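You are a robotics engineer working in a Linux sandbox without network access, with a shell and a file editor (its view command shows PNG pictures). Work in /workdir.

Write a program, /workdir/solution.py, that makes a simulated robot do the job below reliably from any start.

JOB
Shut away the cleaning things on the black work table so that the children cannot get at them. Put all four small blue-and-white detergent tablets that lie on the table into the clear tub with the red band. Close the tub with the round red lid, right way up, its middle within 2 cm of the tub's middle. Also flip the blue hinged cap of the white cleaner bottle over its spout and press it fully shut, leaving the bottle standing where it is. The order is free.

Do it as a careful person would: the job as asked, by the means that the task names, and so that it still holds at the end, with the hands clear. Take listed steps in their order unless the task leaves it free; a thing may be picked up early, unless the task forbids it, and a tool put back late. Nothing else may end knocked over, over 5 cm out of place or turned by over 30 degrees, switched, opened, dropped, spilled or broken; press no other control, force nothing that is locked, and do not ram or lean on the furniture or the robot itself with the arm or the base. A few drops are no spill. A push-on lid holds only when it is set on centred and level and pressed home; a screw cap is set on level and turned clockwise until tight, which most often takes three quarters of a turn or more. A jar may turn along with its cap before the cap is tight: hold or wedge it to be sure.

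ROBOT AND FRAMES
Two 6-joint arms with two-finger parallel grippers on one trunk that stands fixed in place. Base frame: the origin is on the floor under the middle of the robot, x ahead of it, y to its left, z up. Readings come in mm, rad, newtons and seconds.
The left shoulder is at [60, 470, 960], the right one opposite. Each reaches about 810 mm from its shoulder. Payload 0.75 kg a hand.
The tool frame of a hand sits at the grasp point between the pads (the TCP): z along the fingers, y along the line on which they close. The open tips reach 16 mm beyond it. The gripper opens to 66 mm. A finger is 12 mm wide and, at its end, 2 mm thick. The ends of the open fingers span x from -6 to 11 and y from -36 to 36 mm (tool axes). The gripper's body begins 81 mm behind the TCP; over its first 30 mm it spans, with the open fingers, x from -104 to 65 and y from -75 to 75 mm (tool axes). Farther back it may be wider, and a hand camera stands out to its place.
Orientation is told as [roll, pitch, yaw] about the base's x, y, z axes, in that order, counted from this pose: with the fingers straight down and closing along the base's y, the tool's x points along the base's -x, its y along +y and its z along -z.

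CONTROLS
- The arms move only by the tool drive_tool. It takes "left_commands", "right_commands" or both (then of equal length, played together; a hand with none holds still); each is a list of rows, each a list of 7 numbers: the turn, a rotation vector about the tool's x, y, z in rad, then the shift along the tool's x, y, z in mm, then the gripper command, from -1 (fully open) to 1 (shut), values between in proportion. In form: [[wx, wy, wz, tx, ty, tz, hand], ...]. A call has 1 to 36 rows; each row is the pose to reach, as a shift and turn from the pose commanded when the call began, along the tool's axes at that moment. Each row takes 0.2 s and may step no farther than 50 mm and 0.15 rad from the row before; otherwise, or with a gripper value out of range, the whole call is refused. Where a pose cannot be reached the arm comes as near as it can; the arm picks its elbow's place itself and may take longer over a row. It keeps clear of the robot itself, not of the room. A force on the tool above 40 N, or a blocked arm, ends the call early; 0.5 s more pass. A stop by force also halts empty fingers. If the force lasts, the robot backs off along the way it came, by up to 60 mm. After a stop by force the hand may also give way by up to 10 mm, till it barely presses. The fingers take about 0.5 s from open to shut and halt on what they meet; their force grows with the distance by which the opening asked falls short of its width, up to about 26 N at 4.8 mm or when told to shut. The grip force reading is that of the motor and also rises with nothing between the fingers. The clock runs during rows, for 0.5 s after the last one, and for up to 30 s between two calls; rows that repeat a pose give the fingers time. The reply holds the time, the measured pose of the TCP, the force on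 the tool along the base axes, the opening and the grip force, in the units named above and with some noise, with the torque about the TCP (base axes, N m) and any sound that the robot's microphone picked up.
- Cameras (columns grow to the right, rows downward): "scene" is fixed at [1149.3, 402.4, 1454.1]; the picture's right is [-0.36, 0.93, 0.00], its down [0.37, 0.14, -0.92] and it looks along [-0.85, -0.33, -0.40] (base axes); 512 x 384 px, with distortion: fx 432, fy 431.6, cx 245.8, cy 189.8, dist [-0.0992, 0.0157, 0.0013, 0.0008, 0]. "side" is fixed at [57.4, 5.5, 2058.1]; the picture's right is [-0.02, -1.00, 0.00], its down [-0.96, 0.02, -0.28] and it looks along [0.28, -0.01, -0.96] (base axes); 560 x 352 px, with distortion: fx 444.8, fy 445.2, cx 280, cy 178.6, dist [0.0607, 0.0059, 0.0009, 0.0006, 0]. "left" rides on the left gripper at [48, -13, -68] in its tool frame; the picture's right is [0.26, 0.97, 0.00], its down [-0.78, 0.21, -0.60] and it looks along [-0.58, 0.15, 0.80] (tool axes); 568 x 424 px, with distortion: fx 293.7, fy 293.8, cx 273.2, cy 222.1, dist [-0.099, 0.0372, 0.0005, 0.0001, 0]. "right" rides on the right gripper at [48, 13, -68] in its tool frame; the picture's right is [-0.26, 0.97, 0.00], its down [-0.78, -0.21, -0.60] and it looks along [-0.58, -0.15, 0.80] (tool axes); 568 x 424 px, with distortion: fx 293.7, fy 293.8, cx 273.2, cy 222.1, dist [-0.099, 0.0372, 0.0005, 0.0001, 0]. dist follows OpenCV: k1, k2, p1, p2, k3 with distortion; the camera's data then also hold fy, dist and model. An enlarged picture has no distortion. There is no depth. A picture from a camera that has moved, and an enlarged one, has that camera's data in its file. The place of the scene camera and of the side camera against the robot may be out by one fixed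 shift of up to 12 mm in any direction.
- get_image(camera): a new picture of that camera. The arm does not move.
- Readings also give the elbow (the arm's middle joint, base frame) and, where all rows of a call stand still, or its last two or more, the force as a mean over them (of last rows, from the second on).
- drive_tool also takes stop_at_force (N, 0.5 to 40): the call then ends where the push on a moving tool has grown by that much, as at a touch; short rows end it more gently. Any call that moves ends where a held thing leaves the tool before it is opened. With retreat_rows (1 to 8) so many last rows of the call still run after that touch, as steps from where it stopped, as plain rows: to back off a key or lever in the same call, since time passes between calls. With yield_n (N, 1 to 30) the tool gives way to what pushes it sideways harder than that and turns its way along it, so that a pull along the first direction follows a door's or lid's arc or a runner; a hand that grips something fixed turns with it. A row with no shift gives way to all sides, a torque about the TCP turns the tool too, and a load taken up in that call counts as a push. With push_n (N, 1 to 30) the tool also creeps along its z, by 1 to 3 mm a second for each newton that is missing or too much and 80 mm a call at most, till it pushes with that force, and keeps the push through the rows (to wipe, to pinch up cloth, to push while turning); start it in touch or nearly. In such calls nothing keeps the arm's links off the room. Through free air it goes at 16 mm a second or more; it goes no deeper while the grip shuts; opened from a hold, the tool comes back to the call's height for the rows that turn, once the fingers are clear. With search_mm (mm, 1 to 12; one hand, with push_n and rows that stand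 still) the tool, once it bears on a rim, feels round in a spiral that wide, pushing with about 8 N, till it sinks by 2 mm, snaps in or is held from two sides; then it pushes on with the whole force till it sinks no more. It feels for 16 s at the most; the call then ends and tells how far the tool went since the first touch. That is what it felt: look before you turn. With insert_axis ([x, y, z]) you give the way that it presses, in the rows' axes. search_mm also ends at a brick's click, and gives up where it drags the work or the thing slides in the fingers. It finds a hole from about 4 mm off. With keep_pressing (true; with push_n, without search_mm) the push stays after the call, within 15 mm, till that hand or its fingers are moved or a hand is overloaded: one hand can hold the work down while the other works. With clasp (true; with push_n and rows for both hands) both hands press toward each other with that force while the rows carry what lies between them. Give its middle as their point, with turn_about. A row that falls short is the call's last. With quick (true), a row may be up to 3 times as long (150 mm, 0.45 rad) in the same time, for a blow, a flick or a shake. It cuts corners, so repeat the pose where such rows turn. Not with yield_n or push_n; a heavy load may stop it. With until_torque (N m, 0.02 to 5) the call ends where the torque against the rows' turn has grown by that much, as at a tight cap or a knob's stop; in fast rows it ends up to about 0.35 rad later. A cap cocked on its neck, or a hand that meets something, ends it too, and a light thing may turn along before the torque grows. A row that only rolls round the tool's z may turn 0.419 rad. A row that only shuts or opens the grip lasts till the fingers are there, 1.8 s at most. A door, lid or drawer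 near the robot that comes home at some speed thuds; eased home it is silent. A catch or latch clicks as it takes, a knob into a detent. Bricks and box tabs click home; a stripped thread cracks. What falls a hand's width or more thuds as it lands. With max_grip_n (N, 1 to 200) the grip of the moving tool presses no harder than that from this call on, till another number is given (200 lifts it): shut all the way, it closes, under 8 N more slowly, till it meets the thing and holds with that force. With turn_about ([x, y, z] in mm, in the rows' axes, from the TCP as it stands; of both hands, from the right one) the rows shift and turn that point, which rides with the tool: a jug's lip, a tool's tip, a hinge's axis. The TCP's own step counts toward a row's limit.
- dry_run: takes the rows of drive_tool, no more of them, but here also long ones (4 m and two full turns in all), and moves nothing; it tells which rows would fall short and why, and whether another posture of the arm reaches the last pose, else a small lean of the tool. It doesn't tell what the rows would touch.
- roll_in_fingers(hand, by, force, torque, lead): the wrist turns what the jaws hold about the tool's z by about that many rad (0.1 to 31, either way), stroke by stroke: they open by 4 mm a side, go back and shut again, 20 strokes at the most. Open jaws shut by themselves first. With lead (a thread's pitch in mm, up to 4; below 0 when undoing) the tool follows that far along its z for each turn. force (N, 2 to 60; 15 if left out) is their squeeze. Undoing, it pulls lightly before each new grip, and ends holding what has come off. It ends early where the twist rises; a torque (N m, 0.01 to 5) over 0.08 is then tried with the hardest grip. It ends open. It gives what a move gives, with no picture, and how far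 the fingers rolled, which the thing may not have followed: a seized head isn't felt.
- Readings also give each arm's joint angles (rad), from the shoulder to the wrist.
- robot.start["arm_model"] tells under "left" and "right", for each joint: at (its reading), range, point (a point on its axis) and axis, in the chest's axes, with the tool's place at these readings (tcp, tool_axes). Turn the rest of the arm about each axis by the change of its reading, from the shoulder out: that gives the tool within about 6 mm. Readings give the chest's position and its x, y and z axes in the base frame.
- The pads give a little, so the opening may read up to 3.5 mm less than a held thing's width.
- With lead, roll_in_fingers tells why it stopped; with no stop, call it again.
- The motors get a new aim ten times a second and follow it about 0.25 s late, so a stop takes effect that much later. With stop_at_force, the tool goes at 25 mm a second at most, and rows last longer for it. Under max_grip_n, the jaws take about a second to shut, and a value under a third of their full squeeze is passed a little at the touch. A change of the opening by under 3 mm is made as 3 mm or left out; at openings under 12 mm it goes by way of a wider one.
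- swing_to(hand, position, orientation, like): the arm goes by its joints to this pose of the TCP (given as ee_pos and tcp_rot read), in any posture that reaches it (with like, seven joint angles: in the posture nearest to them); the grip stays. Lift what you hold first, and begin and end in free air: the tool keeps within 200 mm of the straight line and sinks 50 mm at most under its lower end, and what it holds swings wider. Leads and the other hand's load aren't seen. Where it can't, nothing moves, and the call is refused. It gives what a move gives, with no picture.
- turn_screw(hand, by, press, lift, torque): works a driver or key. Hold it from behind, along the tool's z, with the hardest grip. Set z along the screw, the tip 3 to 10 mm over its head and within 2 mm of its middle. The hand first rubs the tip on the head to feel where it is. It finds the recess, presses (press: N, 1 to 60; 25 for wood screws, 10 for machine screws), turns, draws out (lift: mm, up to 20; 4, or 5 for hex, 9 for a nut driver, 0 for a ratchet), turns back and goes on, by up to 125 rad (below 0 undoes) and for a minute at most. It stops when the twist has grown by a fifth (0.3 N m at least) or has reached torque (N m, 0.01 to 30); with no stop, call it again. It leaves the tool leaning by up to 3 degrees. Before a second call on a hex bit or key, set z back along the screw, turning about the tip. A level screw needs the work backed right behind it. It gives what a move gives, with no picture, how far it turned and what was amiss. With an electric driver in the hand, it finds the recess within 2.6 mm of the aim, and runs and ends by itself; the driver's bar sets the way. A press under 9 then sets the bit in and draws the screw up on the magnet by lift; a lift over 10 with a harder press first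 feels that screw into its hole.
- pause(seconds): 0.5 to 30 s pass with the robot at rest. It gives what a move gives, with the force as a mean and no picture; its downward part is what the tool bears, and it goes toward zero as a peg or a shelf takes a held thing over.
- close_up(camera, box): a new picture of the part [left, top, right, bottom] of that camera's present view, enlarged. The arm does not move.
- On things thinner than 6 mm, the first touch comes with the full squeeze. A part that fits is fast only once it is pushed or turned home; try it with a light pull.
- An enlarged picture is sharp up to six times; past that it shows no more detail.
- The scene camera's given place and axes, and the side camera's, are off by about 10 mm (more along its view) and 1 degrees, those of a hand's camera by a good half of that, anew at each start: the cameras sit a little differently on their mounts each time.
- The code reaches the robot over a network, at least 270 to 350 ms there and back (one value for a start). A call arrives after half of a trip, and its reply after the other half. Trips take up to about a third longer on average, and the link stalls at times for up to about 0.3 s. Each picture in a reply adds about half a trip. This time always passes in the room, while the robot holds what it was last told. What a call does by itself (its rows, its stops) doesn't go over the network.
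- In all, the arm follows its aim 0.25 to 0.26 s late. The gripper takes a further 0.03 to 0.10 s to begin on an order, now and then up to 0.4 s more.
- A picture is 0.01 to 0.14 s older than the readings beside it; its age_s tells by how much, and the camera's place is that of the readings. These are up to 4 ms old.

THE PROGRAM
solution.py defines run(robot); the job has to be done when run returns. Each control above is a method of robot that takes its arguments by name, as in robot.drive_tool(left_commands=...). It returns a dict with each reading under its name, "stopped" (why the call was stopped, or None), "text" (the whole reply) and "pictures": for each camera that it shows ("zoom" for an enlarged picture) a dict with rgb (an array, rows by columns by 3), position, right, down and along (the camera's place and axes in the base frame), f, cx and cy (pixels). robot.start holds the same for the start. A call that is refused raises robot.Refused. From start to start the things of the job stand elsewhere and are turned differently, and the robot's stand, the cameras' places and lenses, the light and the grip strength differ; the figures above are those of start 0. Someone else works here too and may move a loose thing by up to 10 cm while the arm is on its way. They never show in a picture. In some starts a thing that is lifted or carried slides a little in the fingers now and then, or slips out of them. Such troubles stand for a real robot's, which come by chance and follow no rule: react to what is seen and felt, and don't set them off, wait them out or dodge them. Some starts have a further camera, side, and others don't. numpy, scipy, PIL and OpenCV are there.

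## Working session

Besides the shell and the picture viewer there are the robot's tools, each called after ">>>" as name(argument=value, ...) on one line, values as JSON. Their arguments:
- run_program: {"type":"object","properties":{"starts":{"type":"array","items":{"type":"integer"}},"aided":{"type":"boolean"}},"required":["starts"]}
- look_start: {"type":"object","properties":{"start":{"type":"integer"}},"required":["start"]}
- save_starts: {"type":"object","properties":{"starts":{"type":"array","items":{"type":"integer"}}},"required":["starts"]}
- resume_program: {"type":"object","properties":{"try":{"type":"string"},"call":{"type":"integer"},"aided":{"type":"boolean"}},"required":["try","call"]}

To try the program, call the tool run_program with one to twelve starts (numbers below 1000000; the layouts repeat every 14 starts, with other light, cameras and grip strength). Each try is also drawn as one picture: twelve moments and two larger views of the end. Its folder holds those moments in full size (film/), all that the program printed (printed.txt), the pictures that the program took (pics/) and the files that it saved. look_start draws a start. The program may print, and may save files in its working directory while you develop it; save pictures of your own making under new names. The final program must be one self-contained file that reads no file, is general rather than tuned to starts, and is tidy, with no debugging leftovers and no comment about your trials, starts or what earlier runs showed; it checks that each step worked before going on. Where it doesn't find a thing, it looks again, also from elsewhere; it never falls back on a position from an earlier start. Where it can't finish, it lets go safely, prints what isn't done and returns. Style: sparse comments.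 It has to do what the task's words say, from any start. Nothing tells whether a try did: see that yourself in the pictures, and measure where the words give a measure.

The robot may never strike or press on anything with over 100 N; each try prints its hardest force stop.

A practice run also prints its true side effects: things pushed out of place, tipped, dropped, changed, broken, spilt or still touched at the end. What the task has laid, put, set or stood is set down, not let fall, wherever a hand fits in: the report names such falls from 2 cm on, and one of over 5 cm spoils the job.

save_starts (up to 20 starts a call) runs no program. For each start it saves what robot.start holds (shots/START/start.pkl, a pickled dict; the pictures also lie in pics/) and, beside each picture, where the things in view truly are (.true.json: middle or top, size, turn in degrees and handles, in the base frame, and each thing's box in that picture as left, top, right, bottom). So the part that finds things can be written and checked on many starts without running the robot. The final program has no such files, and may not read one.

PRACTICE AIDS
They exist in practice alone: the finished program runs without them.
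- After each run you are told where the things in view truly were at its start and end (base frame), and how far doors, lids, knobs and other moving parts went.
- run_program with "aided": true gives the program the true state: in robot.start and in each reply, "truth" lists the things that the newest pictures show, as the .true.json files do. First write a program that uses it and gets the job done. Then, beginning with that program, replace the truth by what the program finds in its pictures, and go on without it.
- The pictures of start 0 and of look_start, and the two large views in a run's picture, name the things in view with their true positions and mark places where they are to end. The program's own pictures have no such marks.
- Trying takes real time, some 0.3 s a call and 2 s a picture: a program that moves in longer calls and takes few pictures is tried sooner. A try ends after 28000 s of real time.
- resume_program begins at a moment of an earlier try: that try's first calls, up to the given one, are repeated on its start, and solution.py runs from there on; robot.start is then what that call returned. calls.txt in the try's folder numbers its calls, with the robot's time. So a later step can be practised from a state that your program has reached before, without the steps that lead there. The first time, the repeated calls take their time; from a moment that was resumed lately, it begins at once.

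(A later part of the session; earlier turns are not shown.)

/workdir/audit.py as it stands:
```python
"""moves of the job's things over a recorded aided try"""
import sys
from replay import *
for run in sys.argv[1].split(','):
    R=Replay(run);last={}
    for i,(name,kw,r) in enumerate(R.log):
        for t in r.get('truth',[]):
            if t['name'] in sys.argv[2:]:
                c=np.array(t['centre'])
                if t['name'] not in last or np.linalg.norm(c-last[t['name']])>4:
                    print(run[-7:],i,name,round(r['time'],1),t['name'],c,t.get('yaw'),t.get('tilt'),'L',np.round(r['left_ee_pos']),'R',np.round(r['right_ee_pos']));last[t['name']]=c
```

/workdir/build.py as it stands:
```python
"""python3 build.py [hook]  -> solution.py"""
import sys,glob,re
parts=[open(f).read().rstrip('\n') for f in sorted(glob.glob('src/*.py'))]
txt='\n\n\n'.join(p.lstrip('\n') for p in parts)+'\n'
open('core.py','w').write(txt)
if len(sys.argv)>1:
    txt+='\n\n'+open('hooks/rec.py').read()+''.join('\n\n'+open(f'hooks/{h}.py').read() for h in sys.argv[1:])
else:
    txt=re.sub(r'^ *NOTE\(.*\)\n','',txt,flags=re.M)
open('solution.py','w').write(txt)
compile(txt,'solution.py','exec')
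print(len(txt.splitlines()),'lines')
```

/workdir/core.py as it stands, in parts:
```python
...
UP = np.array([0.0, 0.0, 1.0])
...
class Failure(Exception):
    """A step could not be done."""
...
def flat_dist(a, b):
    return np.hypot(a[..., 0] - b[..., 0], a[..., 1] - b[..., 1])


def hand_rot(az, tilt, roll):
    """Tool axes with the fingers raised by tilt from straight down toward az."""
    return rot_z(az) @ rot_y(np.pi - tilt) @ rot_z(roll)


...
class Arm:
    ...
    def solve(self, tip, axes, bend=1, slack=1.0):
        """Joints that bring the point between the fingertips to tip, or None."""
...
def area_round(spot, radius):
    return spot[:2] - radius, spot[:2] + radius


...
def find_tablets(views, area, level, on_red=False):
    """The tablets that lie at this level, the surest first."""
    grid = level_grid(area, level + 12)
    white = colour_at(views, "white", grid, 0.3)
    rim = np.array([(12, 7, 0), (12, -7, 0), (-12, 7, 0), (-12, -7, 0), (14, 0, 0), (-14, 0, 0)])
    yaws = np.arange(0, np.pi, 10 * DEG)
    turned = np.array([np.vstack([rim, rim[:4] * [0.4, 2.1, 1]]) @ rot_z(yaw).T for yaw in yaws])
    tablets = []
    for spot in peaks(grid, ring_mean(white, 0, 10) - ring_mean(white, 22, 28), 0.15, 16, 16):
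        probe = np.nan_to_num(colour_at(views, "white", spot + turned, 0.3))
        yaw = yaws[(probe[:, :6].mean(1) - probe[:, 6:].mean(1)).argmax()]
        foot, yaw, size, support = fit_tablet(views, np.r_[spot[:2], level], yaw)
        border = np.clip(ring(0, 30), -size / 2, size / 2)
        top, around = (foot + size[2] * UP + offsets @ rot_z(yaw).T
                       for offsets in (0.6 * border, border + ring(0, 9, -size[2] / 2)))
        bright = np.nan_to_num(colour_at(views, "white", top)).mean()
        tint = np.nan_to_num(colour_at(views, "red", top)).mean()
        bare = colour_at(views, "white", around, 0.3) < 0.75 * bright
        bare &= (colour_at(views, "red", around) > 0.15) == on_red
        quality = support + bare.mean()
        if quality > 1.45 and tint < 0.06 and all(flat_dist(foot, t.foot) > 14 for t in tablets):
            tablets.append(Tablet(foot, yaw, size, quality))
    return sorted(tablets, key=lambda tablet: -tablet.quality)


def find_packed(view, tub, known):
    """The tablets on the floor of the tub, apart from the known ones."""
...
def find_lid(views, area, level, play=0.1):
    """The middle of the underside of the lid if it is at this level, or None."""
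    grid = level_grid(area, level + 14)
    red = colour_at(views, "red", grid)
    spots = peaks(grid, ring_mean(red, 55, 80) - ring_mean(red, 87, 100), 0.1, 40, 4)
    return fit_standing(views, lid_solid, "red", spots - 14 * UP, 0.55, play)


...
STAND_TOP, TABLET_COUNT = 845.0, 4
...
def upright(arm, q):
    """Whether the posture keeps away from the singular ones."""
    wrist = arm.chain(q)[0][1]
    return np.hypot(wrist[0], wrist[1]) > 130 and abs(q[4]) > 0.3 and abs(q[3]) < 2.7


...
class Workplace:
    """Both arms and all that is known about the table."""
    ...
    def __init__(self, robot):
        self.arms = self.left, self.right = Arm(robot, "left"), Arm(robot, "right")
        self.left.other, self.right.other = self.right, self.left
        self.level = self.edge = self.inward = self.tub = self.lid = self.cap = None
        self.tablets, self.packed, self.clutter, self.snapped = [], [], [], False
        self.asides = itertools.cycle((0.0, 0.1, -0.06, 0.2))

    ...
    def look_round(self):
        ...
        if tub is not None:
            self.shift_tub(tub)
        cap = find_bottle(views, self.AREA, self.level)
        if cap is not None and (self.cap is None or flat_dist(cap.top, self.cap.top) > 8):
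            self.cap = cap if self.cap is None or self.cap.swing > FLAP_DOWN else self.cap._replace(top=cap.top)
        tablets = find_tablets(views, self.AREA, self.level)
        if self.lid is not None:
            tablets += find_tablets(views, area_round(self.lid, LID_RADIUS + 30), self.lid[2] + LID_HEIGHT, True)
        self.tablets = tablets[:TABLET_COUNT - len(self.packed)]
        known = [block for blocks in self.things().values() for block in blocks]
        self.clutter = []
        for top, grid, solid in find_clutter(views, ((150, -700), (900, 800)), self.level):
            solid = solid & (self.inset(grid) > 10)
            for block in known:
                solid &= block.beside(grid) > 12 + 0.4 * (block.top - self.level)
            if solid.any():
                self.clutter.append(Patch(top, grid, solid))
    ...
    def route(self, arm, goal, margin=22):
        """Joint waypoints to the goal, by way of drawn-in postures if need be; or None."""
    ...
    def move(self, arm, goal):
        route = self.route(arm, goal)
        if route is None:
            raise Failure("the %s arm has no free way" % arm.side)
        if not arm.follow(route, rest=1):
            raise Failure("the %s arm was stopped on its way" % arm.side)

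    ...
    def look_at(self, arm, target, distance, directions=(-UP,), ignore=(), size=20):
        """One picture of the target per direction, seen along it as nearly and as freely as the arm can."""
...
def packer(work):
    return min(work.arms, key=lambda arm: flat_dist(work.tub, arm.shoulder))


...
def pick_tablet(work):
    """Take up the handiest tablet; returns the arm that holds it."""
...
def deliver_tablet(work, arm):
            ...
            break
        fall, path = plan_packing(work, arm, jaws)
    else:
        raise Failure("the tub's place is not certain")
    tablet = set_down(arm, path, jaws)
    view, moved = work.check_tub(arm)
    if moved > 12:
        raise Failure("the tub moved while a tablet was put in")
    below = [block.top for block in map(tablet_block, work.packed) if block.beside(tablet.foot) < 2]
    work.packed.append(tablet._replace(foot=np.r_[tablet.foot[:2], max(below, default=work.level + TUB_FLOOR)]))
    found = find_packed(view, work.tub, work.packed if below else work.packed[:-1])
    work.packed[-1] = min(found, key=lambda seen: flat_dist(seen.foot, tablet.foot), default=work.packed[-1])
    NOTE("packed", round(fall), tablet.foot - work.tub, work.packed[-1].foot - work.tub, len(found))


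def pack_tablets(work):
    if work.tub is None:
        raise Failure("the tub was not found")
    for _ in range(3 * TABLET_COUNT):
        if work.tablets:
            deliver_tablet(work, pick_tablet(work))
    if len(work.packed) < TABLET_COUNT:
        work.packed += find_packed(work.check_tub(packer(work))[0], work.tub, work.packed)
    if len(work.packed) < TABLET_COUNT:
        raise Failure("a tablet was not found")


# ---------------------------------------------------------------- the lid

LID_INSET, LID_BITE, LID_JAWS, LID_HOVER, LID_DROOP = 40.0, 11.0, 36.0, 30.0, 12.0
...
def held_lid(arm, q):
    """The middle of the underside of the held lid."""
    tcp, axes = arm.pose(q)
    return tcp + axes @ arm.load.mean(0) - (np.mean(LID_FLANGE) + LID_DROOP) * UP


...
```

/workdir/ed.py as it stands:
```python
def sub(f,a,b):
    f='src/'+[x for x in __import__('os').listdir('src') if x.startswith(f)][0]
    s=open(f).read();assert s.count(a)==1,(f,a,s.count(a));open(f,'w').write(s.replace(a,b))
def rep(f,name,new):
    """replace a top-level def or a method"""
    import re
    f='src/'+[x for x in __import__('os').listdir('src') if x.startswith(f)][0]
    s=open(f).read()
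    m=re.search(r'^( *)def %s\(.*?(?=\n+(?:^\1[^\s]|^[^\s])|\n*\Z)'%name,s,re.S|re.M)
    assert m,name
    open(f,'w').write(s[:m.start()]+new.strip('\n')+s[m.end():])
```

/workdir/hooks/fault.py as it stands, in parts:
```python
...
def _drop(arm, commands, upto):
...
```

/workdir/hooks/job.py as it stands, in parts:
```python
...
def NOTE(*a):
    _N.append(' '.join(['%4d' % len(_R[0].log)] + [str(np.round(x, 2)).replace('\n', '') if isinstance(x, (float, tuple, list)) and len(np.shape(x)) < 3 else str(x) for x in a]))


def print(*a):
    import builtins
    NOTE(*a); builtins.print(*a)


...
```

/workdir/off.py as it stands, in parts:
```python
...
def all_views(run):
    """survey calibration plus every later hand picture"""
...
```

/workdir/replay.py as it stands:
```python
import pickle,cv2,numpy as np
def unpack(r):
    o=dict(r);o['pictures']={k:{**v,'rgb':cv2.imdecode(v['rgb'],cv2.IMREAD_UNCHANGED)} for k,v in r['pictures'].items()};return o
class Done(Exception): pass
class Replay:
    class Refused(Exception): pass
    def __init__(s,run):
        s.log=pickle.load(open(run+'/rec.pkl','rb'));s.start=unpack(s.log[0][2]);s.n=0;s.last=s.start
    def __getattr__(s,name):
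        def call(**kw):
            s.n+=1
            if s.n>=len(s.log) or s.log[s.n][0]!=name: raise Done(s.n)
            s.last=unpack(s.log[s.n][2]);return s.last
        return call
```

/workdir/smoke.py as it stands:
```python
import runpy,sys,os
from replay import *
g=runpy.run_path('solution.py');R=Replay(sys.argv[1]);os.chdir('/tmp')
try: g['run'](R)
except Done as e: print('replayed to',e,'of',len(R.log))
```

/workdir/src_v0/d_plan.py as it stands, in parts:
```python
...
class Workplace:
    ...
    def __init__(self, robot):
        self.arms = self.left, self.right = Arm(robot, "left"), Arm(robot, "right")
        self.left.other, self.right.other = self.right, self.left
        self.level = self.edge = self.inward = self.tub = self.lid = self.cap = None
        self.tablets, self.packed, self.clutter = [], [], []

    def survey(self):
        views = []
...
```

```bash
cd /workdir; cat > t2.py <<'EOF'
from ed import *
rep('f_','pack_tablets','''
def pack_tablets(work):
    if work.tub is None:
        raise Failure("the tub was not found")
    if len(work.tablets) + len(work.packed) < TABLET_COUNT:
        view = work.look_at(packer(work), work.tub + 10 * UP, 200, ignore=("tub",), size=60)[0]
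        work.packed += find_packed(view, work.tub, work.packed)
        NOTE("strays", len(work.tablets), len(work.packed))
    for _ in range(3 * TABLET_COUNT):
        if work.tablets:
            deliver_tablet(work, pick_tablet(work))
    if work.tablets or len(work.packed) < TABLET_COUNT:
        raise Failure("a tablet is missing from the tub")
''')
sub('f_','''    below = [block.top''','''    work.placed += 1
    below = [block.top''')
sub('d_','tablets[:TABLET_COUNT - len(self.packed)]','tablets[:TABLET_COUNT - self.placed]')
sub('d_','''        self.tablets, self.packed, self.clutter, self.snapped = [], [], [], False
''','''        self.tablets, self.packed, self.clutter = [], [], []
        self.placed, self.snapped = 0, False
''')
EOF
python3 t2.py
cat > hooks/f_lid.py <<'EOF'
_deliver = deliver_tablet


def deliver_tablet(work, arm):
    if not _S.get('onlid') and arm is work.left:
        _S['onlid'] = True
        spot = work.lid + [np.random.uniform(-35, 35), np.random.uniform(-35, 35), 100]
        for az in (0, 1, -1, 2, -2):
            q = arm.solve(spot, hand_rot(az, 0.1, 0))
            if q is not None and upright(arm, q) and work.route(arm, q):
                work.move(arm, q)
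                _drop(arm, [arm.command, arm.command], 1)
    return _deliver(work, arm)


def FAULT(w, arm, q, share):
    if arm.held.name != 'lid' or _S.get('lid'):
        return False
    x = next(t for t in _R[0].start['truth'] if t['name'] == 'detergent tub')['centre'][0]
    far = {519: 900, 498: 190, 589: 150, 487: 110, 502: 70, 524: 35}.get(int(x), 130)
    lid = held_lid(arm, q)
    _S['lid'] = lid[2] > w.level + 60 and flat_dist(lid, w.tub) < far
    return _S['lid']
EOF
python3 build.py job fault f_lid; python3 smoke.py runs/023_start42
```

```text
1806 lines
replayed to 97 of 198
```

>>> run_program(starts=[42,44,45,46,47,49], aided=true)

```text
start 42: the program ran to its end; ended at 735 s after 312 calls; force stops 0; side effects: none; picture: runs/026_start42/film.png
truly, at the start (base frame, mm): detergent tablet middle [339.0, -39.0, 936.0], turned -159.0 degrees; detergent tub middle [519.0, 75.0, 966.0], turned -99.0 degrees; detergent tablet middle [323.0, 107.0, 936.0], turned -94.0 degrees; detergent tablet middle [603.0, 237.0, 936.0], turned -112.0 degrees; detergent tablet middle [380.0, -87.0, 936.0], turned 4.0 degrees; red tub lid middle [407.0, 359.0, 937.0], turned 120.0 degrees; cream cleaner flip lid middle [530.0, -70.0, 1142.0], turned to 150.0 degrees (shut 0.0, open 150.0); brass pestle middle [575.0, 635.0, 998.0], turned -90.0 degrees; sour cherry middle [593.0, 401.0, 942.0], turned -90.0 degrees; sour cherry middle [593.0, 378.0, 942.0], turned -90.0 degrees; saucer middle [605.0, 390.0, 937.0], turned -90.0 degrees; sour cherry middle [616.0, 401.0, 942.0], turned -90.0 degrees; side plate middle [620.0, -455.0, 937.0], turned -90.0 degrees; sour cherry middle [616.0, 378.0, 942.0], turned -90.0 degrees;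 brass mortar middle [640.0, 540.0, 964.0], turned -90.0 degrees; pomegranate half middle [650.0, -294.0, 947.0], turned -90.0 degrees
truly, at the end (base frame, mm): detergent tablet middle [554.0, 74.0, 940.0], turned -54.0 degrees; detergent tub middle [522.0, 74.0, 966.0], turned -100.0 degrees; detergent tablet middle [533.0, 44.0, 940.0], turned 118.0 degrees; detergent tablet middle [560.0, 68.0, 956.0], turned -48.0 degrees; detergent tablet middle [533.0, 45.0, 956.0], turned -63.0 degrees; red tub lid middle [520.0, 70.0, 1012.0], turned 117.0 degrees; cream cleaner flip lid middle [490.0, -70.0, 1138.0], turned to 0.0 degrees (shut 0.0, open 150.0); brass pestle middle [575.0, 635.0, 998.0], turned -90.0 degrees; sour cherry middle [593.0, 401.0, 942.0], turned -90.0 degrees; sour cherry middle [593.0, 378.0, 942.0], turned -90.0 degrees; saucer middle [605.0, 390.0, 937.0], turned -90.0 degrees; sour cherry middle [616.0, 401.0, 942.0], turned -90.0 degrees; sour cherry middle [616.0, 378.0, 942.0], turned -90.0 degrees; side plate middle [620.0, -455.0, 937.0], turned -90.0 degrees; brass mortar middle [640.0, 540.0, 964.0], turned -90.0 degrees; cherry stoner plunger middle [730.0, 380.0, 1071.0], slid to -0.0 (shut 0.0, open 22.0)
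truly, parts that move: cream cleaner flip lid turns from 0 (shut) to 150 (open) degrees: 150 at the start, 0 to 150 on the way, 0 at the end; cherry stoner plunger slides from 0 (shut) to 22 (open) mm: -0 at the start, -0 to -0 on the way, -0 at the end; press lever turns from 0 (shut) to 62 (open) degrees: 0 at the start, 0 to 0 on the way, 0 at the end
Setback: the tablet slipped out.
Setback: the lid slipped out.
Done.

start 44: the program ran to its end; ended at 754 s after 318 calls; force stops 0; side effects: none; picture: runs/026_start44/film.png
truly, at the start (base frame, mm): detergent tablet middle [259.0, 123.0, 936.0], turned 147.0 degrees; detergent tub middle [498.0, 149.0, 966.0], turned -14.0 degrees; detergent tablet middle [288.0, 178.0, 936.0], turned 70.0 degrees; detergent tablet middle [493.0, 335.0, 936.0], turned -114.0 degrees; detergent tablet middle [270.0, -29.0, 936.0], turned -123.0 degrees; red tub lid middle [311.0, 328.0, 937.0], turned -96.0 degrees; cream cleaner flip lid middle [480.0, -20.0, 1142.0], turned to 150.0 degrees (shut 0.0, open 150.0); sour cherry middle [543.0, 451.0, 942.0], turned -90.0 degrees; sour cherry middle [543.0, 428.0, 942.0], turned -90.0 degrees; saucer middle [555.0, 440.0, 937.0], turned -90.0 degrees; sour cherry middle [566.0, 451.0, 942.0], turned -90.0 degrees; sour cherry middle [566.0, 428.0, 942.0], turned -90.0 degrees; side plate middle [570.0, -405.0, 937.0], turned -90.0 degrees; brass pestle middle [525.0, 685.0, 998.0], turned -90.0 degrees; brass mortar middle [590.0, 590.0, 964.0], turned -90.0 degrees; cherry stoner plunger middle [680.0, 430.0, 1071.0], slid to -0.0 (shut 0.0, open 22.0)
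truly, at the end (base frame, mm): detergent tablet middle [476.0, 143.0, 956.0], turned -7.0 degrees; detergent tub middle [498.0, 149.0, 966.0], turned -14.0 degrees; detergent tablet middle [481.0, 144.0, 940.0], turned 173.0 degrees; detergent tablet middle [524.0, 143.0, 940.0], turned -17.0 degrees; detergent tablet middle [530.0, 144.0, 956.0], turned -16.0 degrees; red tub lid middle [497.0, 147.0, 1011.0], turned -61.0 degrees; cream cleaner flip lid middle [440.0, -20.0, 1138.0], turned to 0.0 degrees (shut 0.0, open 150.0); sour cherry middle [543.0, 451.0, 942.0], turned -90.0 degrees; sour cherry middle [543.0, 428.0, 942.0], turned -90.0 degrees; saucer middle [555.0, 440.0, 937.0], turned -90.0 degrees; sour cherry middle [566.0, 451.0, 942.0], turned -90.0 degrees; sour cherry middle [566.0, 428.0, 942.0], turned -90.0 degrees; brass pestle middle [525.0, 685.0, 998.0], turned -90.0 degrees; side plate middle [570.0, -405.0, 937.0], turned -90.0 degrees; brass mortar middle [590.0, 590.0, 964.0], turned -90.0 degrees; cherry stoner plunger middle [680.0, 430.0, 1071.0], slid to -0.0 (shut 0.0, open 22.0)
truly, parts that move: cream cleaner flip lid turns from 0 (shut) to 150 (open) degrees: 150 at the start, 0 to 150 on the way, 0 at the end; cherry stoner plunger slides from 0 (shut) to 22 (open) mm: -0 at the start, -0 to -0 on the way, -0 at the end; press lever turns from 0 (shut) to 62 (open) degrees: 0 at the start, 0 to 0 on the way, 0 at the end
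Setback: the tablet slipped out.
Setback: the lid slipped out.
Done.

start 45: the program ran to its end; ended at 749 s after 312 calls; force stops 0; side effects: detergent tablet was let fall 3 cm into its place; picture: runs/026_start45/film.png
truly, at the start (base frame, mm): detergent tablet middle [402.0, 17.0, 936.0], turned 44.0 degrees; detergent tub middle [589.0, 80.0, 966.0], turned 82.0 degrees; detergent tablet middle [475.0, 67.0, 936.0], turned -12.0 degrees; detergent tablet middle [651.0, 242.0, 936.0], turned 143.0 degrees; detergent tablet middle [358.0, -114.0, 936.0], turned 174.0 degrees; red tub lid middle [437.0, 313.0, 937.0], turned -156.0 degrees; cream cleaner flip lid middle [580.0, -70.0, 1142.0], turned to 150.0 degrees (shut 0.0, open 150.0); brass pestle middle [625.0, 635.0, 998.0], turned -90.0 degrees; sour cherry middle [643.0, 401.0, 942.0], turned -90.0 degrees; sour cherry middle [643.0, 378.0, 942.0], turned -90.0 degrees; saucer middle [655.0, 390.0, 937.0], turned -90.0 degrees; sour cherry middle [666.0, 401.0, 942.0], turned -90.0 degrees; sour cherry middle [666.0, 378.0, 942.0], turned -90.0 degrees; side plate middle [670.0, -455.0, 937.0], turned -90.0 degrees; brass mortar middle [690.0, 540.0, 964.0], turned -90.0 degrees
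truly, at the end (base frame, mm): detergent tablet middle [604.0, 107.0, 940.0], turned -52.0 degrees; detergent tub middle [588.0, 80.0, 966.0], turned 82.0 degrees; detergent tablet middle [619.0, 69.0, 940.0], turned -19.0 degrees; detergent tablet middle [618.0, 67.0, 956.0], turned 163.0 degrees; detergent tablet middle [612.0, 62.0, 972.0], turned 122.0 degrees; red tub lid middle [585.0, 78.0, 1012.0], turned -160.0 degrees; cream cleaner flip lid middle [540.0, -70.0, 1138.0], turned to -0.0 degrees (shut 0.0, open 150.0); brass pestle middle [625.0, 635.0, 998.0], turned -90.0 degrees; sour cherry middle [643.0, 401.0, 942.0], turned -90.0 degrees; sour cherry middle [643.0, 378.0, 942.0], turned -90.0 degrees; saucer middle [655.0, 390.0, 937.0], turned -90.0 degrees; sour cherry middle [666.0, 401.0, 942.0], turned -90.0 degrees; sour cherry middle [666.0, 378.0, 942.0], turned -90.0 degrees; side plate middle [670.0, -455.0, 937.0], turned -90.0 degrees; brass mortar middle [690.0, 540.0, 964.0], turned -90.0 degrees
truly, parts that move: cream cleaner flip lid turns from 0 (shut) to 150 (open) degrees: 150 at the start, 0 to 150 on the way, -0 at the end; cherry stoner plunger slides from 0 (shut) to 22 (open) mm: -0 at the start, -0 to -0 on the way, -0 at the end; press lever turns from 0 (shut) to 62 (open) degrees: 0 at the start, 0 to 0 on the way, 0 at the end
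Setback: the tablet slipped out.
Setback: the lid slipped out.
Done.

start 46: the program ran to its end; ended at 1006 s after 446 calls; force stops 0; side effects: tab lid was dropped, not set down; red tub lid was let fall 3 cm into its place; picture: runs/026_start46/film.png
truly, at the start (base frame, mm): detergent tablet middle [368.0, -15.0, 936.0], turned -119.0 degrees; detergent tub middle [487.0, 122.0, 966.0], turned -87.0 degrees; detergent tablet middle [285.0, 162.0, 936.0], turned -95.0 degrees; detergent tablet middle [505.0, 256.0, 936.0], turned -49.0 degrees; detergent tablet middle [245.0, -111.0, 936.0], turned -107.0 degrees; red tub lid middle [372.0, 353.0, 937.0], turned 8.0 degrees; cream cleaner flip lid middle [480.0, -70.0, 1142.0], turned to 150.0 degrees (shut 0.0, open 150.0); brass pestle middle [525.0, 635.0, 998.0], turned -90.0 degrees; sour cherry middle [543.0, 401.0, 942.0], turned -90.0 degrees; sour cherry middle [543.0, 378.0, 942.0], turned -90.0 degrees; saucer middle [555.0, 390.0, 937.0], turned -90.0 degrees; side plate middle [570.0, -455.0, 937.0], turned -90.0 degrees; sour cherry middle [566.0, 401.0, 942.0], turned -90.0 degrees; sour cherry middle [566.0, 378.0, 942.0], turned -90.0 degrees; brass mortar middle [590.0, 540.0, 964.0], turned -90.0 degrees; cherry stoner plunger middle [680.0, 380.0, 1071.0], slid to -0.0 (shut 0.0, open 22.0)
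truly, at the end (base frame, mm): detergent tablet middle [481.0, 135.0, 956.0], turned -157.0 degrees; detergent tub middle [486.0, 122.0, 966.0], turned -87.0 degrees; detergent tablet middle [498.0, 105.0, 940.0], turned -148.0 degrees; detergent tablet middle [481.0, 133.0, 940.0], turned -49.0 degrees; detergent tablet middle [505.0, 105.0, 956.0], turned -77.0 degrees; red tub lid middle [340.0, 161.0, 937.0], turned 52.0 degrees; cream cleaner flip lid middle [440.0, -70.0, 1138.0], turned to -0.0 degrees (shut 0.0, open 150.0); brass pestle middle [525.0, 635.0, 998.0], turned -90.0 degrees; sour cherry middle [543.0, 401.0, 942.0], turned -90.0 degrees; sour cherry middle [543.0, 378.0, 942.0], turned -90.0 degrees; side plate middle [570.0, -455.0, 937.0], turned -90.0 degrees; saucer middle [555.0, 390.0, 937.0], turned -90.0 degrees; sour cherry middle [566.0, 401.0, 942.0], turned -90.0 degrees; sour cherry middle [566.0, 378.0, 942.0], turned -90.0 degrees; brass mortar middle [590.0, 540.0, 964.0], turned -90.0 degrees; cherry stoner plunger middle [680.0, 380.0, 1071.0], slid to -0.0 (shut 0.0, open 22.0)
truly, parts that move: cream cleaner flip lid turns from 0 (shut) to 150 (open) degrees: 150 at the start, -0 to 150 on the way, -0 at the end; cherry stoner plunger slides from 0 (shut) to 22 (open) mm: -0 at the start, -0 to -0 on the way, -0 at the end; press lever turns from 0 (shut) to 62 (open) degrees: 0 at the start, 0 to 0 on the way, 0 at the end
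Setback: the tablet slipped out.
Setback: the lid slipped out.
Setback: the lid cannot be slid to the table's edge.
Setback: the lid cannot be slid to the table's edge.
Setback: the lid cannot be slid to the table's edge.
Setback: the lid cannot be slid to the table's edge.
Setback: the lid cannot be slid to the table's edge.
Not done: the tub is not closed.

start 47: the program ran to its end; ended at 1184 s after 507 calls; force stops 0; side effects: none; picture: runs/026_start47/film.png
truly, at the start (base frame, mm): detergent tablet middle [243.0, 68.0, 936.0], turned 107.0 degrees; detergent tub middle [502.0, 65.0, 966.0], turned -178.0 degrees; detergent tablet middle [238.0, 127.0, 936.0], turned -47.0 degrees; detergent tablet middle [495.0, 192.0, 936.0], turned -6.0 degrees; detergent tablet middle [333.0, -75.0, 936.0], turned 159.0 degrees; red tub lid middle [330.0, 259.0, 937.0], turned -179.0 degrees; cream cleaner flip lid middle [480.0, -70.0, 1142.0], turned to 150.0 degrees (shut 0.0, open 150.0); brass pestle middle [525.0, 635.0, 998.0], turned -90.0 degrees; sour cherry middle [543.0, 401.0, 942.0], turned -90.0 degrees; sour cherry middle [543.0, 378.0, 942.0], turned -90.0 degrees; saucer middle [555.0, 390.0, 937.0], turned -90.0 degrees; sour cherry middle [566.0, 401.0, 942.0], turned -90.0 degrees; side plate middle [570.0, -455.0, 937.0], turned -90.0 degrees; sour cherry middle [566.0, 378.0, 942.0], turned -90.0 degrees; brass mortar middle [590.0, 540.0, 964.0], turned -90.0 degrees; cherry stoner plunger middle [680.0, 380.0, 1071.0], slid to -0.0 (shut 0.0, open 22.0)
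truly, at the end (base frame, mm): detergent tablet middle [528.0, 45.0, 940.0], turned -72.0 degrees; detergent tub middle [523.0, 75.0, 966.0], turned 171.0 degrees; detergent tablet middle [547.0, 83.0, 940.0], turned -162.0 degrees; detergent tablet middle [552.0, 81.0, 956.0], turned 105.0 degrees; detergent tablet middle [530.0, 51.0, 956.0], turned 109.0 degrees; red tub lid middle [504.0, 64.0, 1013.0], turned -177.0 degrees; cream cleaner flip lid middle [440.0, -70.0, 1138.0], turned to 0.0 degrees (shut 0.0, open 150.0); brass pestle middle [525.0, 635.0, 998.0], turned -90.0 degrees; sour cherry middle [543.0, 401.0, 942.0], turned -90.0 degrees; sour cherry middle [543.0, 378.0, 942.0], turned -90.0 degrees; saucer middle [555.0, 390.0, 937.0], turned -90.0 degrees; sour cherry middle [566.0, 401.0, 942.0], turned -90.0 degrees; side plate middle [570.0, -455.0, 937.0], turned -90.0 degrees; sour cherry middle [566.0, 378.0, 942.0], turned -90.0 degrees; brass mortar middle [590.0, 540.0, 964.0], turned -90.0 degrees; cherry stoner plunger middle [680.0, 380.0, 1071.0], slid to -0.0 (shut 0.0, open 22.0)
truly, parts that move: cream cleaner flip lid turns from 0 (shut) to 150 (open) degrees: 150 at the start, 0 to 150 on the way, 0 at the end; cherry stoner plunger slides from 0 (shut) to 22 (open) mm: -0 at the start, -0 to -0 on the way, -0 at the end; press lever turns from 0 (shut) to 62 (open) degrees: 0 at the start, 0 to 0 on the way, 0 at the end
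Setback: the tablet slipped out.
Setback: the lid is not on the middle of the tub.
Setback: the lid is not on the middle of the tub.
Setback: the lid is not on the middle of the tub.
Setback: the lid is not on the middle of the tub.
Setback: the lid is not on the middle of the tub.
Setback: the lid is not on the middle of the tub.
Not done: the tub is not closed.

start 49: the program ran to its end; ended at 1126 s after 485 calls; force stops 0; side effects: none; picture: runs/026_start49/film.png
truly, at the start (base frame, mm): detergent tablet middle [399.0, 51.0, 936.0], turned 152.0 degrees; detergent tub middle [524.0, 172.0, 966.0], turned 23.0 degrees; detergent tablet middle [400.0, 110.0, 936.0], turned 145.0 degrees; detergent tablet middle [548.0, 363.0, 936.0], turned -124.0 degrees; detergent tablet middle [453.0, -63.0, 936.0], turned 96.0 degrees; red tub lid middle [386.0, 420.0, 937.0], turned 131.0 degrees; cream cleaner flip lid middle [530.0, 30.0, 1142.0], turned to 150.0 degrees (shut 0.0, open 150.0); sour cherry middle [593.0, 478.0, 942.0], turned -90.0 degrees; sour cherry middle [593.0, 501.0, 942.0], turned -90.0 degrees; saucer middle [605.0, 490.0, 937.0], turned -90.0 degrees; sour cherry middle [616.0, 478.0, 942.0], turned -90.0 degrees; sour cherry middle [616.0, 501.0, 942.0], turned -90.0 degrees; side plate middle [620.0, -355.0, 937.0], turned -90.0 degrees; brass pestle middle [575.0, 735.0, 998.0], turned -90.0 degrees; brass mortar middle [640.0, 640.0, 964.0], turned -90.0 degrees; cherry stoner plunger middle [730.0, 480.0, 1071.0], slid to -0.0 (shut 0.0, open 22.0)
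truly, at the end (base frame, mm): detergent tablet middle [531.0, 142.0, 940.0], turned 59.0 degrees; detergent tub middle [542.0, 173.0, 966.0], turned 24.0 degrees; detergent tablet middle [574.0, 162.0, 940.0], turned 177.0 degrees; detergent tablet middle [613.0, 138.0, 939.0], turned -175.0 degrees; detergent tablet middle [557.0, 188.0, 940.0], turned -148.0 degrees; red tub lid middle [538.0, 171.0, 1012.0], turned 128.0 degrees; cream cleaner flip lid middle [490.0, 30.0, 1138.0], turned to -0.0 degrees (shut 0.0, open 150.0); sour cherry middle [593.0, 478.0, 942.0], turned -90.0 degrees; sour cherry middle [593.0, 501.0, 942.0], turned -90.0 degrees; saucer middle [605.0, 490.0, 937.0], turned -90.0 degrees; sour cherry middle [616.0, 478.0, 942.0], turned -90.0 degrees; sour cherry middle [616.0, 501.0, 942.0], turned -90.0 degrees; side plate middle [620.0, -355.0, 937.0], turned -90.0 degrees; brass pestle middle [575.0, 735.0, 998.0], turned -90.0 degrees; brass mortar middle [640.0, 640.0, 964.0], turned -90.0 degrees; cherry stoner plunger middle [730.0, 480.0, 1071.0], slid to -0.0 (shut 0.0, open 22.0)
truly, parts that move: cream cleaner flip lid turns from 0 (shut) to 150 (open) degrees: 150 at the start, -0 to 150 on the way, -0 at the end; cherry stoner plunger slides from 0 (shut) to 22 (open) mm: -0 at the start, -0 to -0 on the way, -0 at the end; press lever turns from 0 (shut) to 62 (open) degrees: 0 at the start, 0 to 0 on the way, 0 at the end
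Setback: the tablet slipped out.
Setback: a tablet is missing from the tub.
Setback: a tablet is missing from the tub.
Setback: a tablet is missing from the tub.
Setback: a tablet is missing from the tub.
Setback: a tablet is missing from the tub.
Not done: not all tablets are in the tub.
```

```bash
cd /workdir; for k in 49 47; do echo "== $k"; grep -vE 'press|ready' runs/026_start$k/notes.txt | cut -c1-120 | head -44; python3 audit.py runs/026_start$k 'detergent tub' 'red tub lid'| cut -c1-150; done
```

```text
== 49
  49 cap [ 493.1   26.8 1137.9] -1.79 151.23
  65 cap [ 492.8   26.7 1138.1] -1.78 20.32
  85 cap [ 493.    26.8 1137.7] -1.78 -0.38
  93 picked left [556.9 358.4 932.7] 17 22.3
  96 INJECT drop tablet [ 372.   419.6 1031.2]
  97 Setback: the tablet slipped out.
 145 strays 3 0
 153 picked left [403.2 108.3 932.7] 25 22.3
 155    again white [ 0.3 -0.7  0. ] 0.85
 160    again white [-0.2 -0.2  0. ] 1.0
 160 packed 5 [ 30.4 -10.7   8.6] [ 32.3 -10.7   4. ] 1
 168 picked left [402.4  49.1 932.7] 20 22.3
 171    again white [ 0.  -0.3  0. ] 0.97
 176    again white [0.3 0.1 0. ] 0.97
 176 packed 5 [-12.3 -29.5   9.3] [-11.3 -30.9   4. ] 1
 184 picked left [451.4 -64.9 932.7] 46 34.1
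 186    again white [-1.2  1.1  0. ] 0.84
 188    again white [ 1.4 -1.1  0. ] 0.84
 190    again white [-0.9  0.2  0. ] 0.88
 195    again white [ 0.6 -0.1  0. ] 0.85
 195 packed 11 [12.1 18.4 15.1] [17.4 16.6  4. ] 1
 195 Setback: a tablet is missing from the tub.
 243 strays 0 3
 243 Setback: a tablet is missing from the tub.
 290 strays 0 3
 290 Setback: a tablet is missing from the tub.
 337 strays 0 3
 337 Setback: a tablet is missing from the tub.
 384 strays 0 3
 384 Setback: a tablet is missing from the tub.
 431 check lid [-0.4  0.7 -0. ] 1.0 0.67
 434 check lid [0.1 0.3 0.8] 0.91 0.53
 437    again red [3.7 4.3 0. ] 0.96
 442 check lid [-26.    1.9   0.1] 0.71 0.7
 452    again red [0.1 0.1 0. ] 0.75
 454    again white [-4.3 -1.   0. ] 0.96
 456 INJECT drop lid [ 422.2  158.3 1061.5]
 467    again white [21.9  0.6  0. ] 0.43
 471    again red [-0.1 -1.9  0. ] 0.9
 471 closed [-22.1  -2.5  75. ]
 473 check lid [ 0.9 -1.3  0.4] 0.72 0.67
 476 check lid [ 1.  -1.8  0.1] 0.51 0.62
 481    again white [0.6 0.2 0. ] 0.47
 485    again red [-5.1 -0.4  0. ] 0.85
start49 0 start 0.0 detergent tub [524. 172. 966.] 23.0 0 L [ 301.  470. 1158.] R [ 301. -471. 1158.]
start49 0 start 0.0 red tub lid [386. 420. 937.] 131.0 0 L [ 301.  470. 1158.] R [ 301. -471. 1158.]
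start49 434 drive_tool 992.4 red tub lid [315. 334. 937.] 127.0 0 L [ 368.  398. 1021.] R [ 299. -471. 1158.]
start49 445 drive_tool 1021.0 red tub lid [ 344.  333. 1045.] 127.0 5 L [ 267.  328. 1054.] R [ 298. -470. 1160.]
start49 446 drive_tool 1023.9 red tub lid [ 409.  236. 1048.] 128.0 5 L [ 333.  230. 1055.] R [ 298. -470. 1160.]
start49 447 drive_tool 1025.4 red tub lid [ 430.  205. 1048.] 128.0 5 L [ 355.  199. 1053.] R [ 298. -470. 1160.]
start49 454 drive_tool 1046.0 red tub lid [ 481.  183. 1048.] 128.0 6 L [ 407.  177. 1054.] R [ 300. -468. 1160.]
start49 455 drive_tool 1047.7 red tub lid [ 481.  180. 1028.] 125.0 21 L [ 412.  175. 1054.] R [ 300. -468. 1160.]
start49 456 drive_tool 1050.5 red tub lid [ 484.  178. 1034.] 126.0 17 L [ 413.  174. 1054.] R [ 300. -468. 1160.]
start49 457 drive_tool 1051.8 detergent tub [537. 174. 966.] 23.0 0 L [ 446.  167. 1041.] R [ 299. -468. 1160.]
start49 457 drive_tool 1051.8 red tub lid [ 518.  171. 1026.] 127.0 13 L [ 446.  167. 1041.] R [ 299. -468. 1160.]
start49 458 drive_tool 1053.5 detergent tub [542. 173. 966.] 24.0 0 L [ 448.  164. 1026.] R [ 299. -468. 1160.]
start49 458 drive_tool 1053.5 red tub lid [ 522.  169. 1018.] 128.0 7 L [ 448.  164. 1026.] R [ 299. -468. 1160.]
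start49 459 drive_tool 1055.1 red tub lid [ 520.  169. 1013.] 128.0 0 L [ 447.  165. 1023.] R [ 299. -469. 1160.]
start49 476 drive_tool 1097.3 red tub lid [ 538.  171. 1012.] 128.0 3 L [ 452.  166. 1094.] R [ 297. -469. 1161.]
== 47
  49 cap [ 442.3  -69.3 1134.3] -0.9 150.6
  65 cap [ 441.5  -69.5 1134.8] -0.9 18.24
  79 cap [ 441.7  -70.  1134.6] -0.9 0.17
  88 picked left [245.   69.5 929.4] 17 22.3
  91 INJECT drop tablet [ 353.4  264.8 1032.5]
  92 Setback: the tablet slipped out.
 146 picked left [354.6 263.3 947.4] 17 22.3
 148    again white [ 0.1 -0.5  0. ] 1.0
 153    again white [-0.  -0.2  0. ] 1.0
 153 packed 5 [ 11.2 -28.3   5.9] [ 11.8 -29.1   4. ] 1
 161 picked left [240.6 128.2 929.4] 17 22.3
 163    again white [0.1 0.1 0. ] 1.0
 168    again white [0.1 0.3 0. ] 1.0
 168 packed 7 [23.6 12.9 11.3] [25.3 14.3  4. ] 1
 176 picked left [334.2 -74.2 929.4] 19 22.3
 179    again white [-0.1  0.3  0. ] 1.0
 184    again white [-0.2 -0.3  0. ] 1.0
 184 packed 4 [ 13.3 -22.5  25.2] [ 13.3 -22.5  20. ] 0
 192 picked left [498.2 191.  929.4] 25 33.3
 194    again white [0.  0.1 0. ] 1.0
 199    again white [ 0.3 -0.1  0. ] 1.0
 199 packed 10 [29.2 12.3 26.4] [29.2 12.3 20. ] 0
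 202 check lid [-0.2  0.4 -0.1] 1.0 0.67
 205 check lid [-0.3 -0.1  0.1] 0.91 0.57
 208    again red [ 4.5 -3.9  0. ] 0.96
 213 check lid [-15.5   7.5  -0.8] 0.88 0.7
 223    again red [1.1 0.  0. ] 0.88
 225    again white [-3.5  0.6  0. ] 0.92
 227 INJECT drop lid [ 365.2   67.1 1058.4]
 238    again white [23.6 10.   0. ] 0.43
 242    again red [ 5.2 -2.1  0. ] 0.79
 242 closed [-18.5 -12.2  75. ]
 242 Setback: the lid is not on the middle of the tub.
 287    again white [20.3 12.5  0. ] 0.3
 291    again white [-1.5 -0.1  0. ] 0.44
 295    again red [ 0.3 -0.   0. ] 0.85
 295 closed [-18.5 -12.4  75. ]
 295 Setback: the lid is not on the middle of the tub.
 340    again white [19.7 12.2  0. ] 0.38
 344    again white [-0.8 -0.   0. ] 0.44
 348    again red [-0.1  0.   0. ] 0.82
 348 closed [-19.  -12.2  75. ]
 348 Setback: the lid is not on the middle of the tub.
 393    again white [20.2 12.4  0. ] 0.31
start47 0 start 0.0 detergent tub [502.  65. 966.] -178.0 0 L [ 300.  470. 1158.] R [ 301. -470. 1158.]
start47 0 start 0.0 red tub lid [330. 259. 937.] -179.0 0 L [ 300.  470. 1158.] R [ 301. -470. 1158.]
start47 205 drive_tool 475.5 red tub lid [266. 285. 937.] -178.0 0 L [ 344.  256. 1022.] R [ 297. -471. 1161.]
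start47 216 drive_tool 504.6 red tub lid [ 298.  285. 1045.] -178.0 5 L [ 216.  265. 1057.] R [ 297. -471. 1161.]
start47 217 drive_tool 508.6 red tub lid [ 391.  129. 1050.] -178.0 5 L [ 310.  110. 1060.] R [ 297. -471. 1161.]
start47 218 drive_tool 510.1 red tub lid [ 409.  100. 1048.] -178.0 5 L [ 327.   81. 1058.] R [ 297. -471. 1161.]
start47 225 drive_tool 531.8 red tub lid [ 427.   89. 1049.] -178.0 5 L [ 346.   70. 1059.] R [ 301. -467. 1160.]
start47 226 drive_tool 533.5 red tub lid [ 432.   85. 1027.] -178.0 20 L [ 352.   67. 1058.] R [ 300. -467. 1160.]
start47 227 drive_tool 536.3 red tub lid [ 435.   84. 1034.] -178.0 16 L [ 352.   66. 1058.] R [ 300. -467. 1160.]
start47 228 drive_tool 537.8 detergent tub [519.  73. 966.] 174.0 0 L [ 418.   47. 1043.] R [ 300. -467. 1160.]
start47 228 drive_tool 537.8 red tub lid [ 502.   66. 1024.] -177.0 12 L [ 418.   47. 1043.] R [ 300. -467. 1160.]
start47 229 drive_tool 539.5 detergent tub [523.  75. 966.] 171.0 0 L [ 419.   44. 1028.] R [ 300. -467. 1160.]
start47 229 drive_tool 539.5 red tub lid [ 505.   64. 1017.] -177.0 6 L [ 419.   44. 1028.] R [ 300. -467. 1160.]
start47 230 drive_tool 541.2 red tub lid [ 504.   64. 1013.] -177.0 0 L [ 420.   44. 1025.] R [ 300. -467. 1160.]
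```

View /workdir/runs/026_start49/film.png

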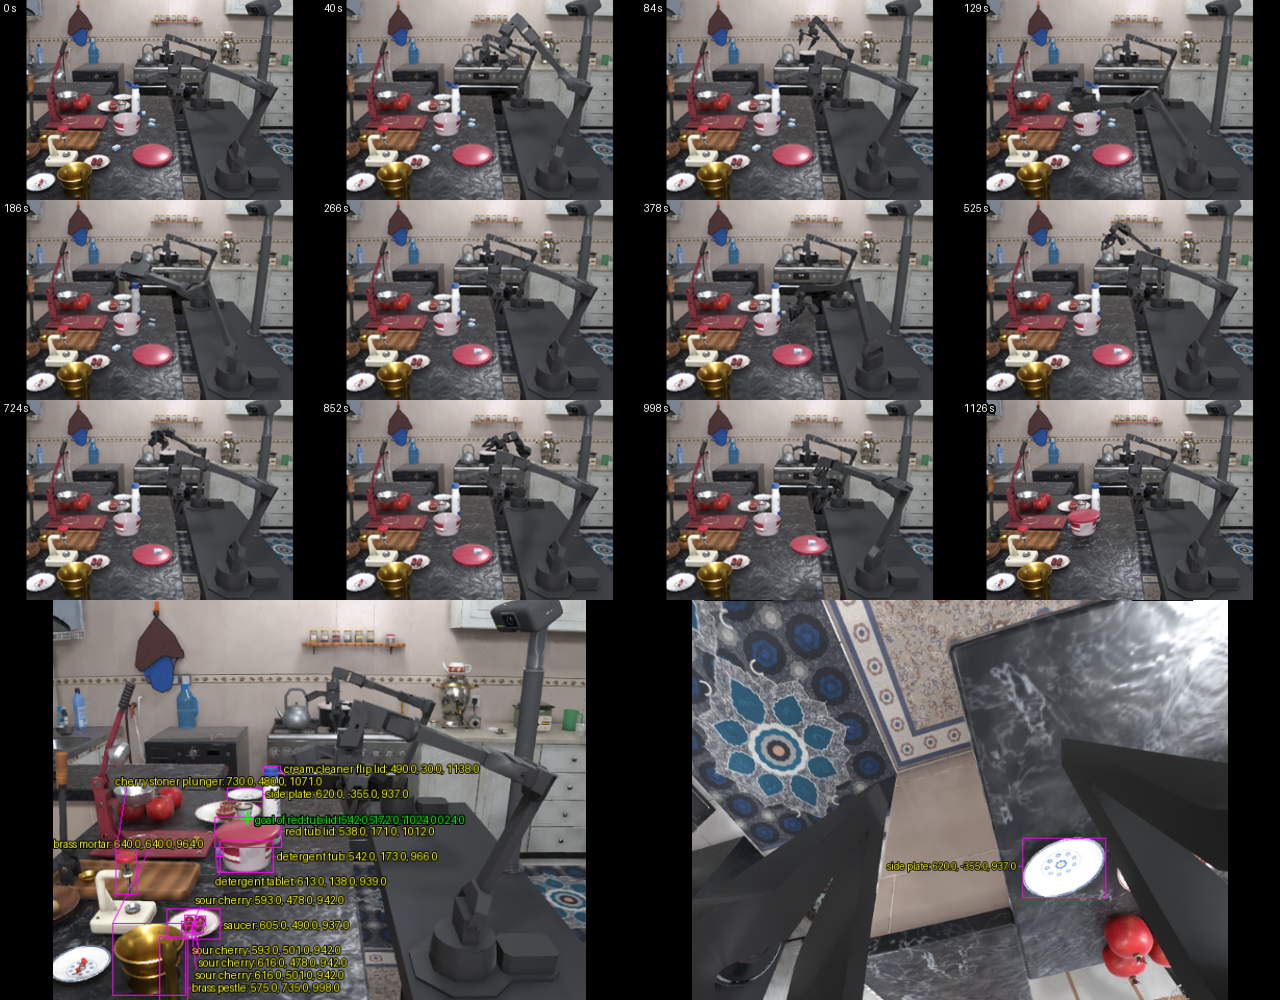

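```bash
cd /workdir; cat mock.py; cat > t.py <<'EOF'
from off import *
import inspect
core.NOTE=lambda *a:None
src=inspect.getsource(core.find_tablets).replace("        quality = support","        print('   ',foot,round(support,2),round(tint,3),round(bare.mean(),2),round(bright,2),size)\n        quality = support")
exec(src,core.__dict__)
for k in (49,42,44,45,46,47):
    arms,views,z,pts,truth=all_views('runs/026_start%d'%k)
    n=[i for i,v in enumerate(views) if v.n>85 and abs(v.q[3]-1.04)<.05 and abs(v.q[5]-1.04)<.05][0]
    vs=views[n:n+20];lid=find_lid(vs,Workplace.AREA,z);print(k,lid,[t['centre'] for v in vs[:6] for t in v.truth if t['name']=='detergent tablet' and t['centre'][2]>945][:1])
    print(core.find_tablets(vs,area_round(lid,113),z+18,True))
EOF
python3 t.py
```

```text
"""offline workplace with ideal arms"""
from off import *
import copy
def ideal_send(self,commands,rest=0,**o):
    self.command=np.array(commands[-1]);self.q=self.command+self.softness(self.command)[1]-self.lead
    self.opening=self.grip;self.log.append(np.array(commands));self.reply={'text':'','stopped':None};return True
def workplace(run):
    arms,views,z,pts,truth=load_survey(run)
    w=Workplace.__new__(Workplace);w.arms=w.left,w.right=arms;w.left.other,w.right.other=w.right,w.left
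    w.level=z;w.packed=[];w.clutter=[];w.truth=truth;w.views=views
    f=run+'/wp.pkl'
    if os.path.exists(f): w.__dict__.update(pickle.load(open(f,'rb')))
    else:
        w.edge,w.inward=find_edge(views,pts,z)
        w.tub,w.lid,w.cap=(find(views,w.AREA,z) for find in(find_tub,find_lid,find_bottle))
        w.tablets=find_tablets(views,w.AREA,z)[:4]
        known=[b for bs in w.things().values() for b in bs]
        for top,grid,solid in find_clutter(views,((150,-700),(900,800)),z):
            solid=solid&((grid-w.edge)@w.inward>10)
            for b in known: solid&=b.beside(grid)>12+0.4*(b.top-z)
            if solid.any(): w.clutter.append(Patch(top,grid,solid))
        pickle.dump({k:getattr(w,k) for k in('edge','inward','tub','lid','cap','tablets','clutter')},open(f,'wb'))
    for a in arms:
        a.q=PARKED.copy();a.aim=a.q.copy();a.command=a.q.copy();a.log=[];a.opening=66.
        a.send=ideal_send.__get__(a);a.look=(lambda a=a:a.camera(a.q))
    return w
cal time 5.0
49 [395.27 418.15 932.7 ] [[362.0, 421.0, 955.0]]
    [371.32 420.38 950.7 ] 0.59 -0.004 0.73 0.96 [34. 23. 16.]
    [281.29 413.24 950.7 ] 0.27 0.029 0.0 0.69 [34. 23. 16.]
    [284.96 468.79 950.7 ] 0.28 0.025 0.0 0.56 [34. 16. 23.]
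    [293.28 357.91 950.7 ] 0.19 0.007 0.0 0.63 [34. 16. 23.]
    [287.97 512.17 950.7 ] 0.27 0.008 0.0 0.57 [34. 16. 23.]
[]
cal time 5.0
42 [406.62 357.07 929.98] [[403.0, 347.0, 955.0]]
    [401.86 345.52 947.98] 0.76 -0.135 0.88 0.97 [34. 23. 16.]
[Tablet(foot=array([401.86, 345.52, 947.98]), yaw=np.float64(0.1247399785211694), size=array([34., 23., 16.]), quality=np.float64(1.63064681724846))]
cal time 4.7
44 [314.18 326.37 927.18] [[319.0, 312.0, 955.0]]
    [321.68 311.12 945.18] 0.84 0.006 0.88 0.93 [34. 23. 16.]
[Tablet(foot=array([321.68, 311.12, 945.18]), yaw=np.float64(-0.0012089474483974248), size=array([34., 23., 16.]), quality=np.float64(1.7127358490566038))]
cal time 4.9
45 [432.94 319.11 930.25] [[468.0, 343.0, 955.0]]
    [464.04 351.   948.25] 0.88 0.035 1.0 0.94 [34. 23. 16.]
[Tablet(foot=array([464.04, 351.  , 948.25]), yaw=np.float64(0.1299006094638934), size=array([34., 23., 16.]), quality=np.float64(1.880749574105622))]
cal time 4.8
46 [379.26 350.04 929.17] [[380.0, 365.0, 955.0]]
    [387.34 361.63 947.17] 0.84 -0.108 1.0 0.99 [34. 23. 16.]
[Tablet(foot=array([387.34, 361.63, 947.17]), yaw=np.float64(-0.004707914344318309), size=array([34., 23., 16.]), quality=np.float64(1.8385650224215246))]
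cal time 4.6
47 [333.   259.   929.44] [[352.0, 263.0, 955.0]]
    [354.87 263.62 947.44] 0.86 0.027 0.96 0.95 [34. 23. 16.]
[Tablet(foot=array([354.87, 263.62, 947.44]), yaw=np.float64(-0.038162717069592504), size=array([34., 23., 16.]), quality=np.float64(1.8141178024300053))]
```

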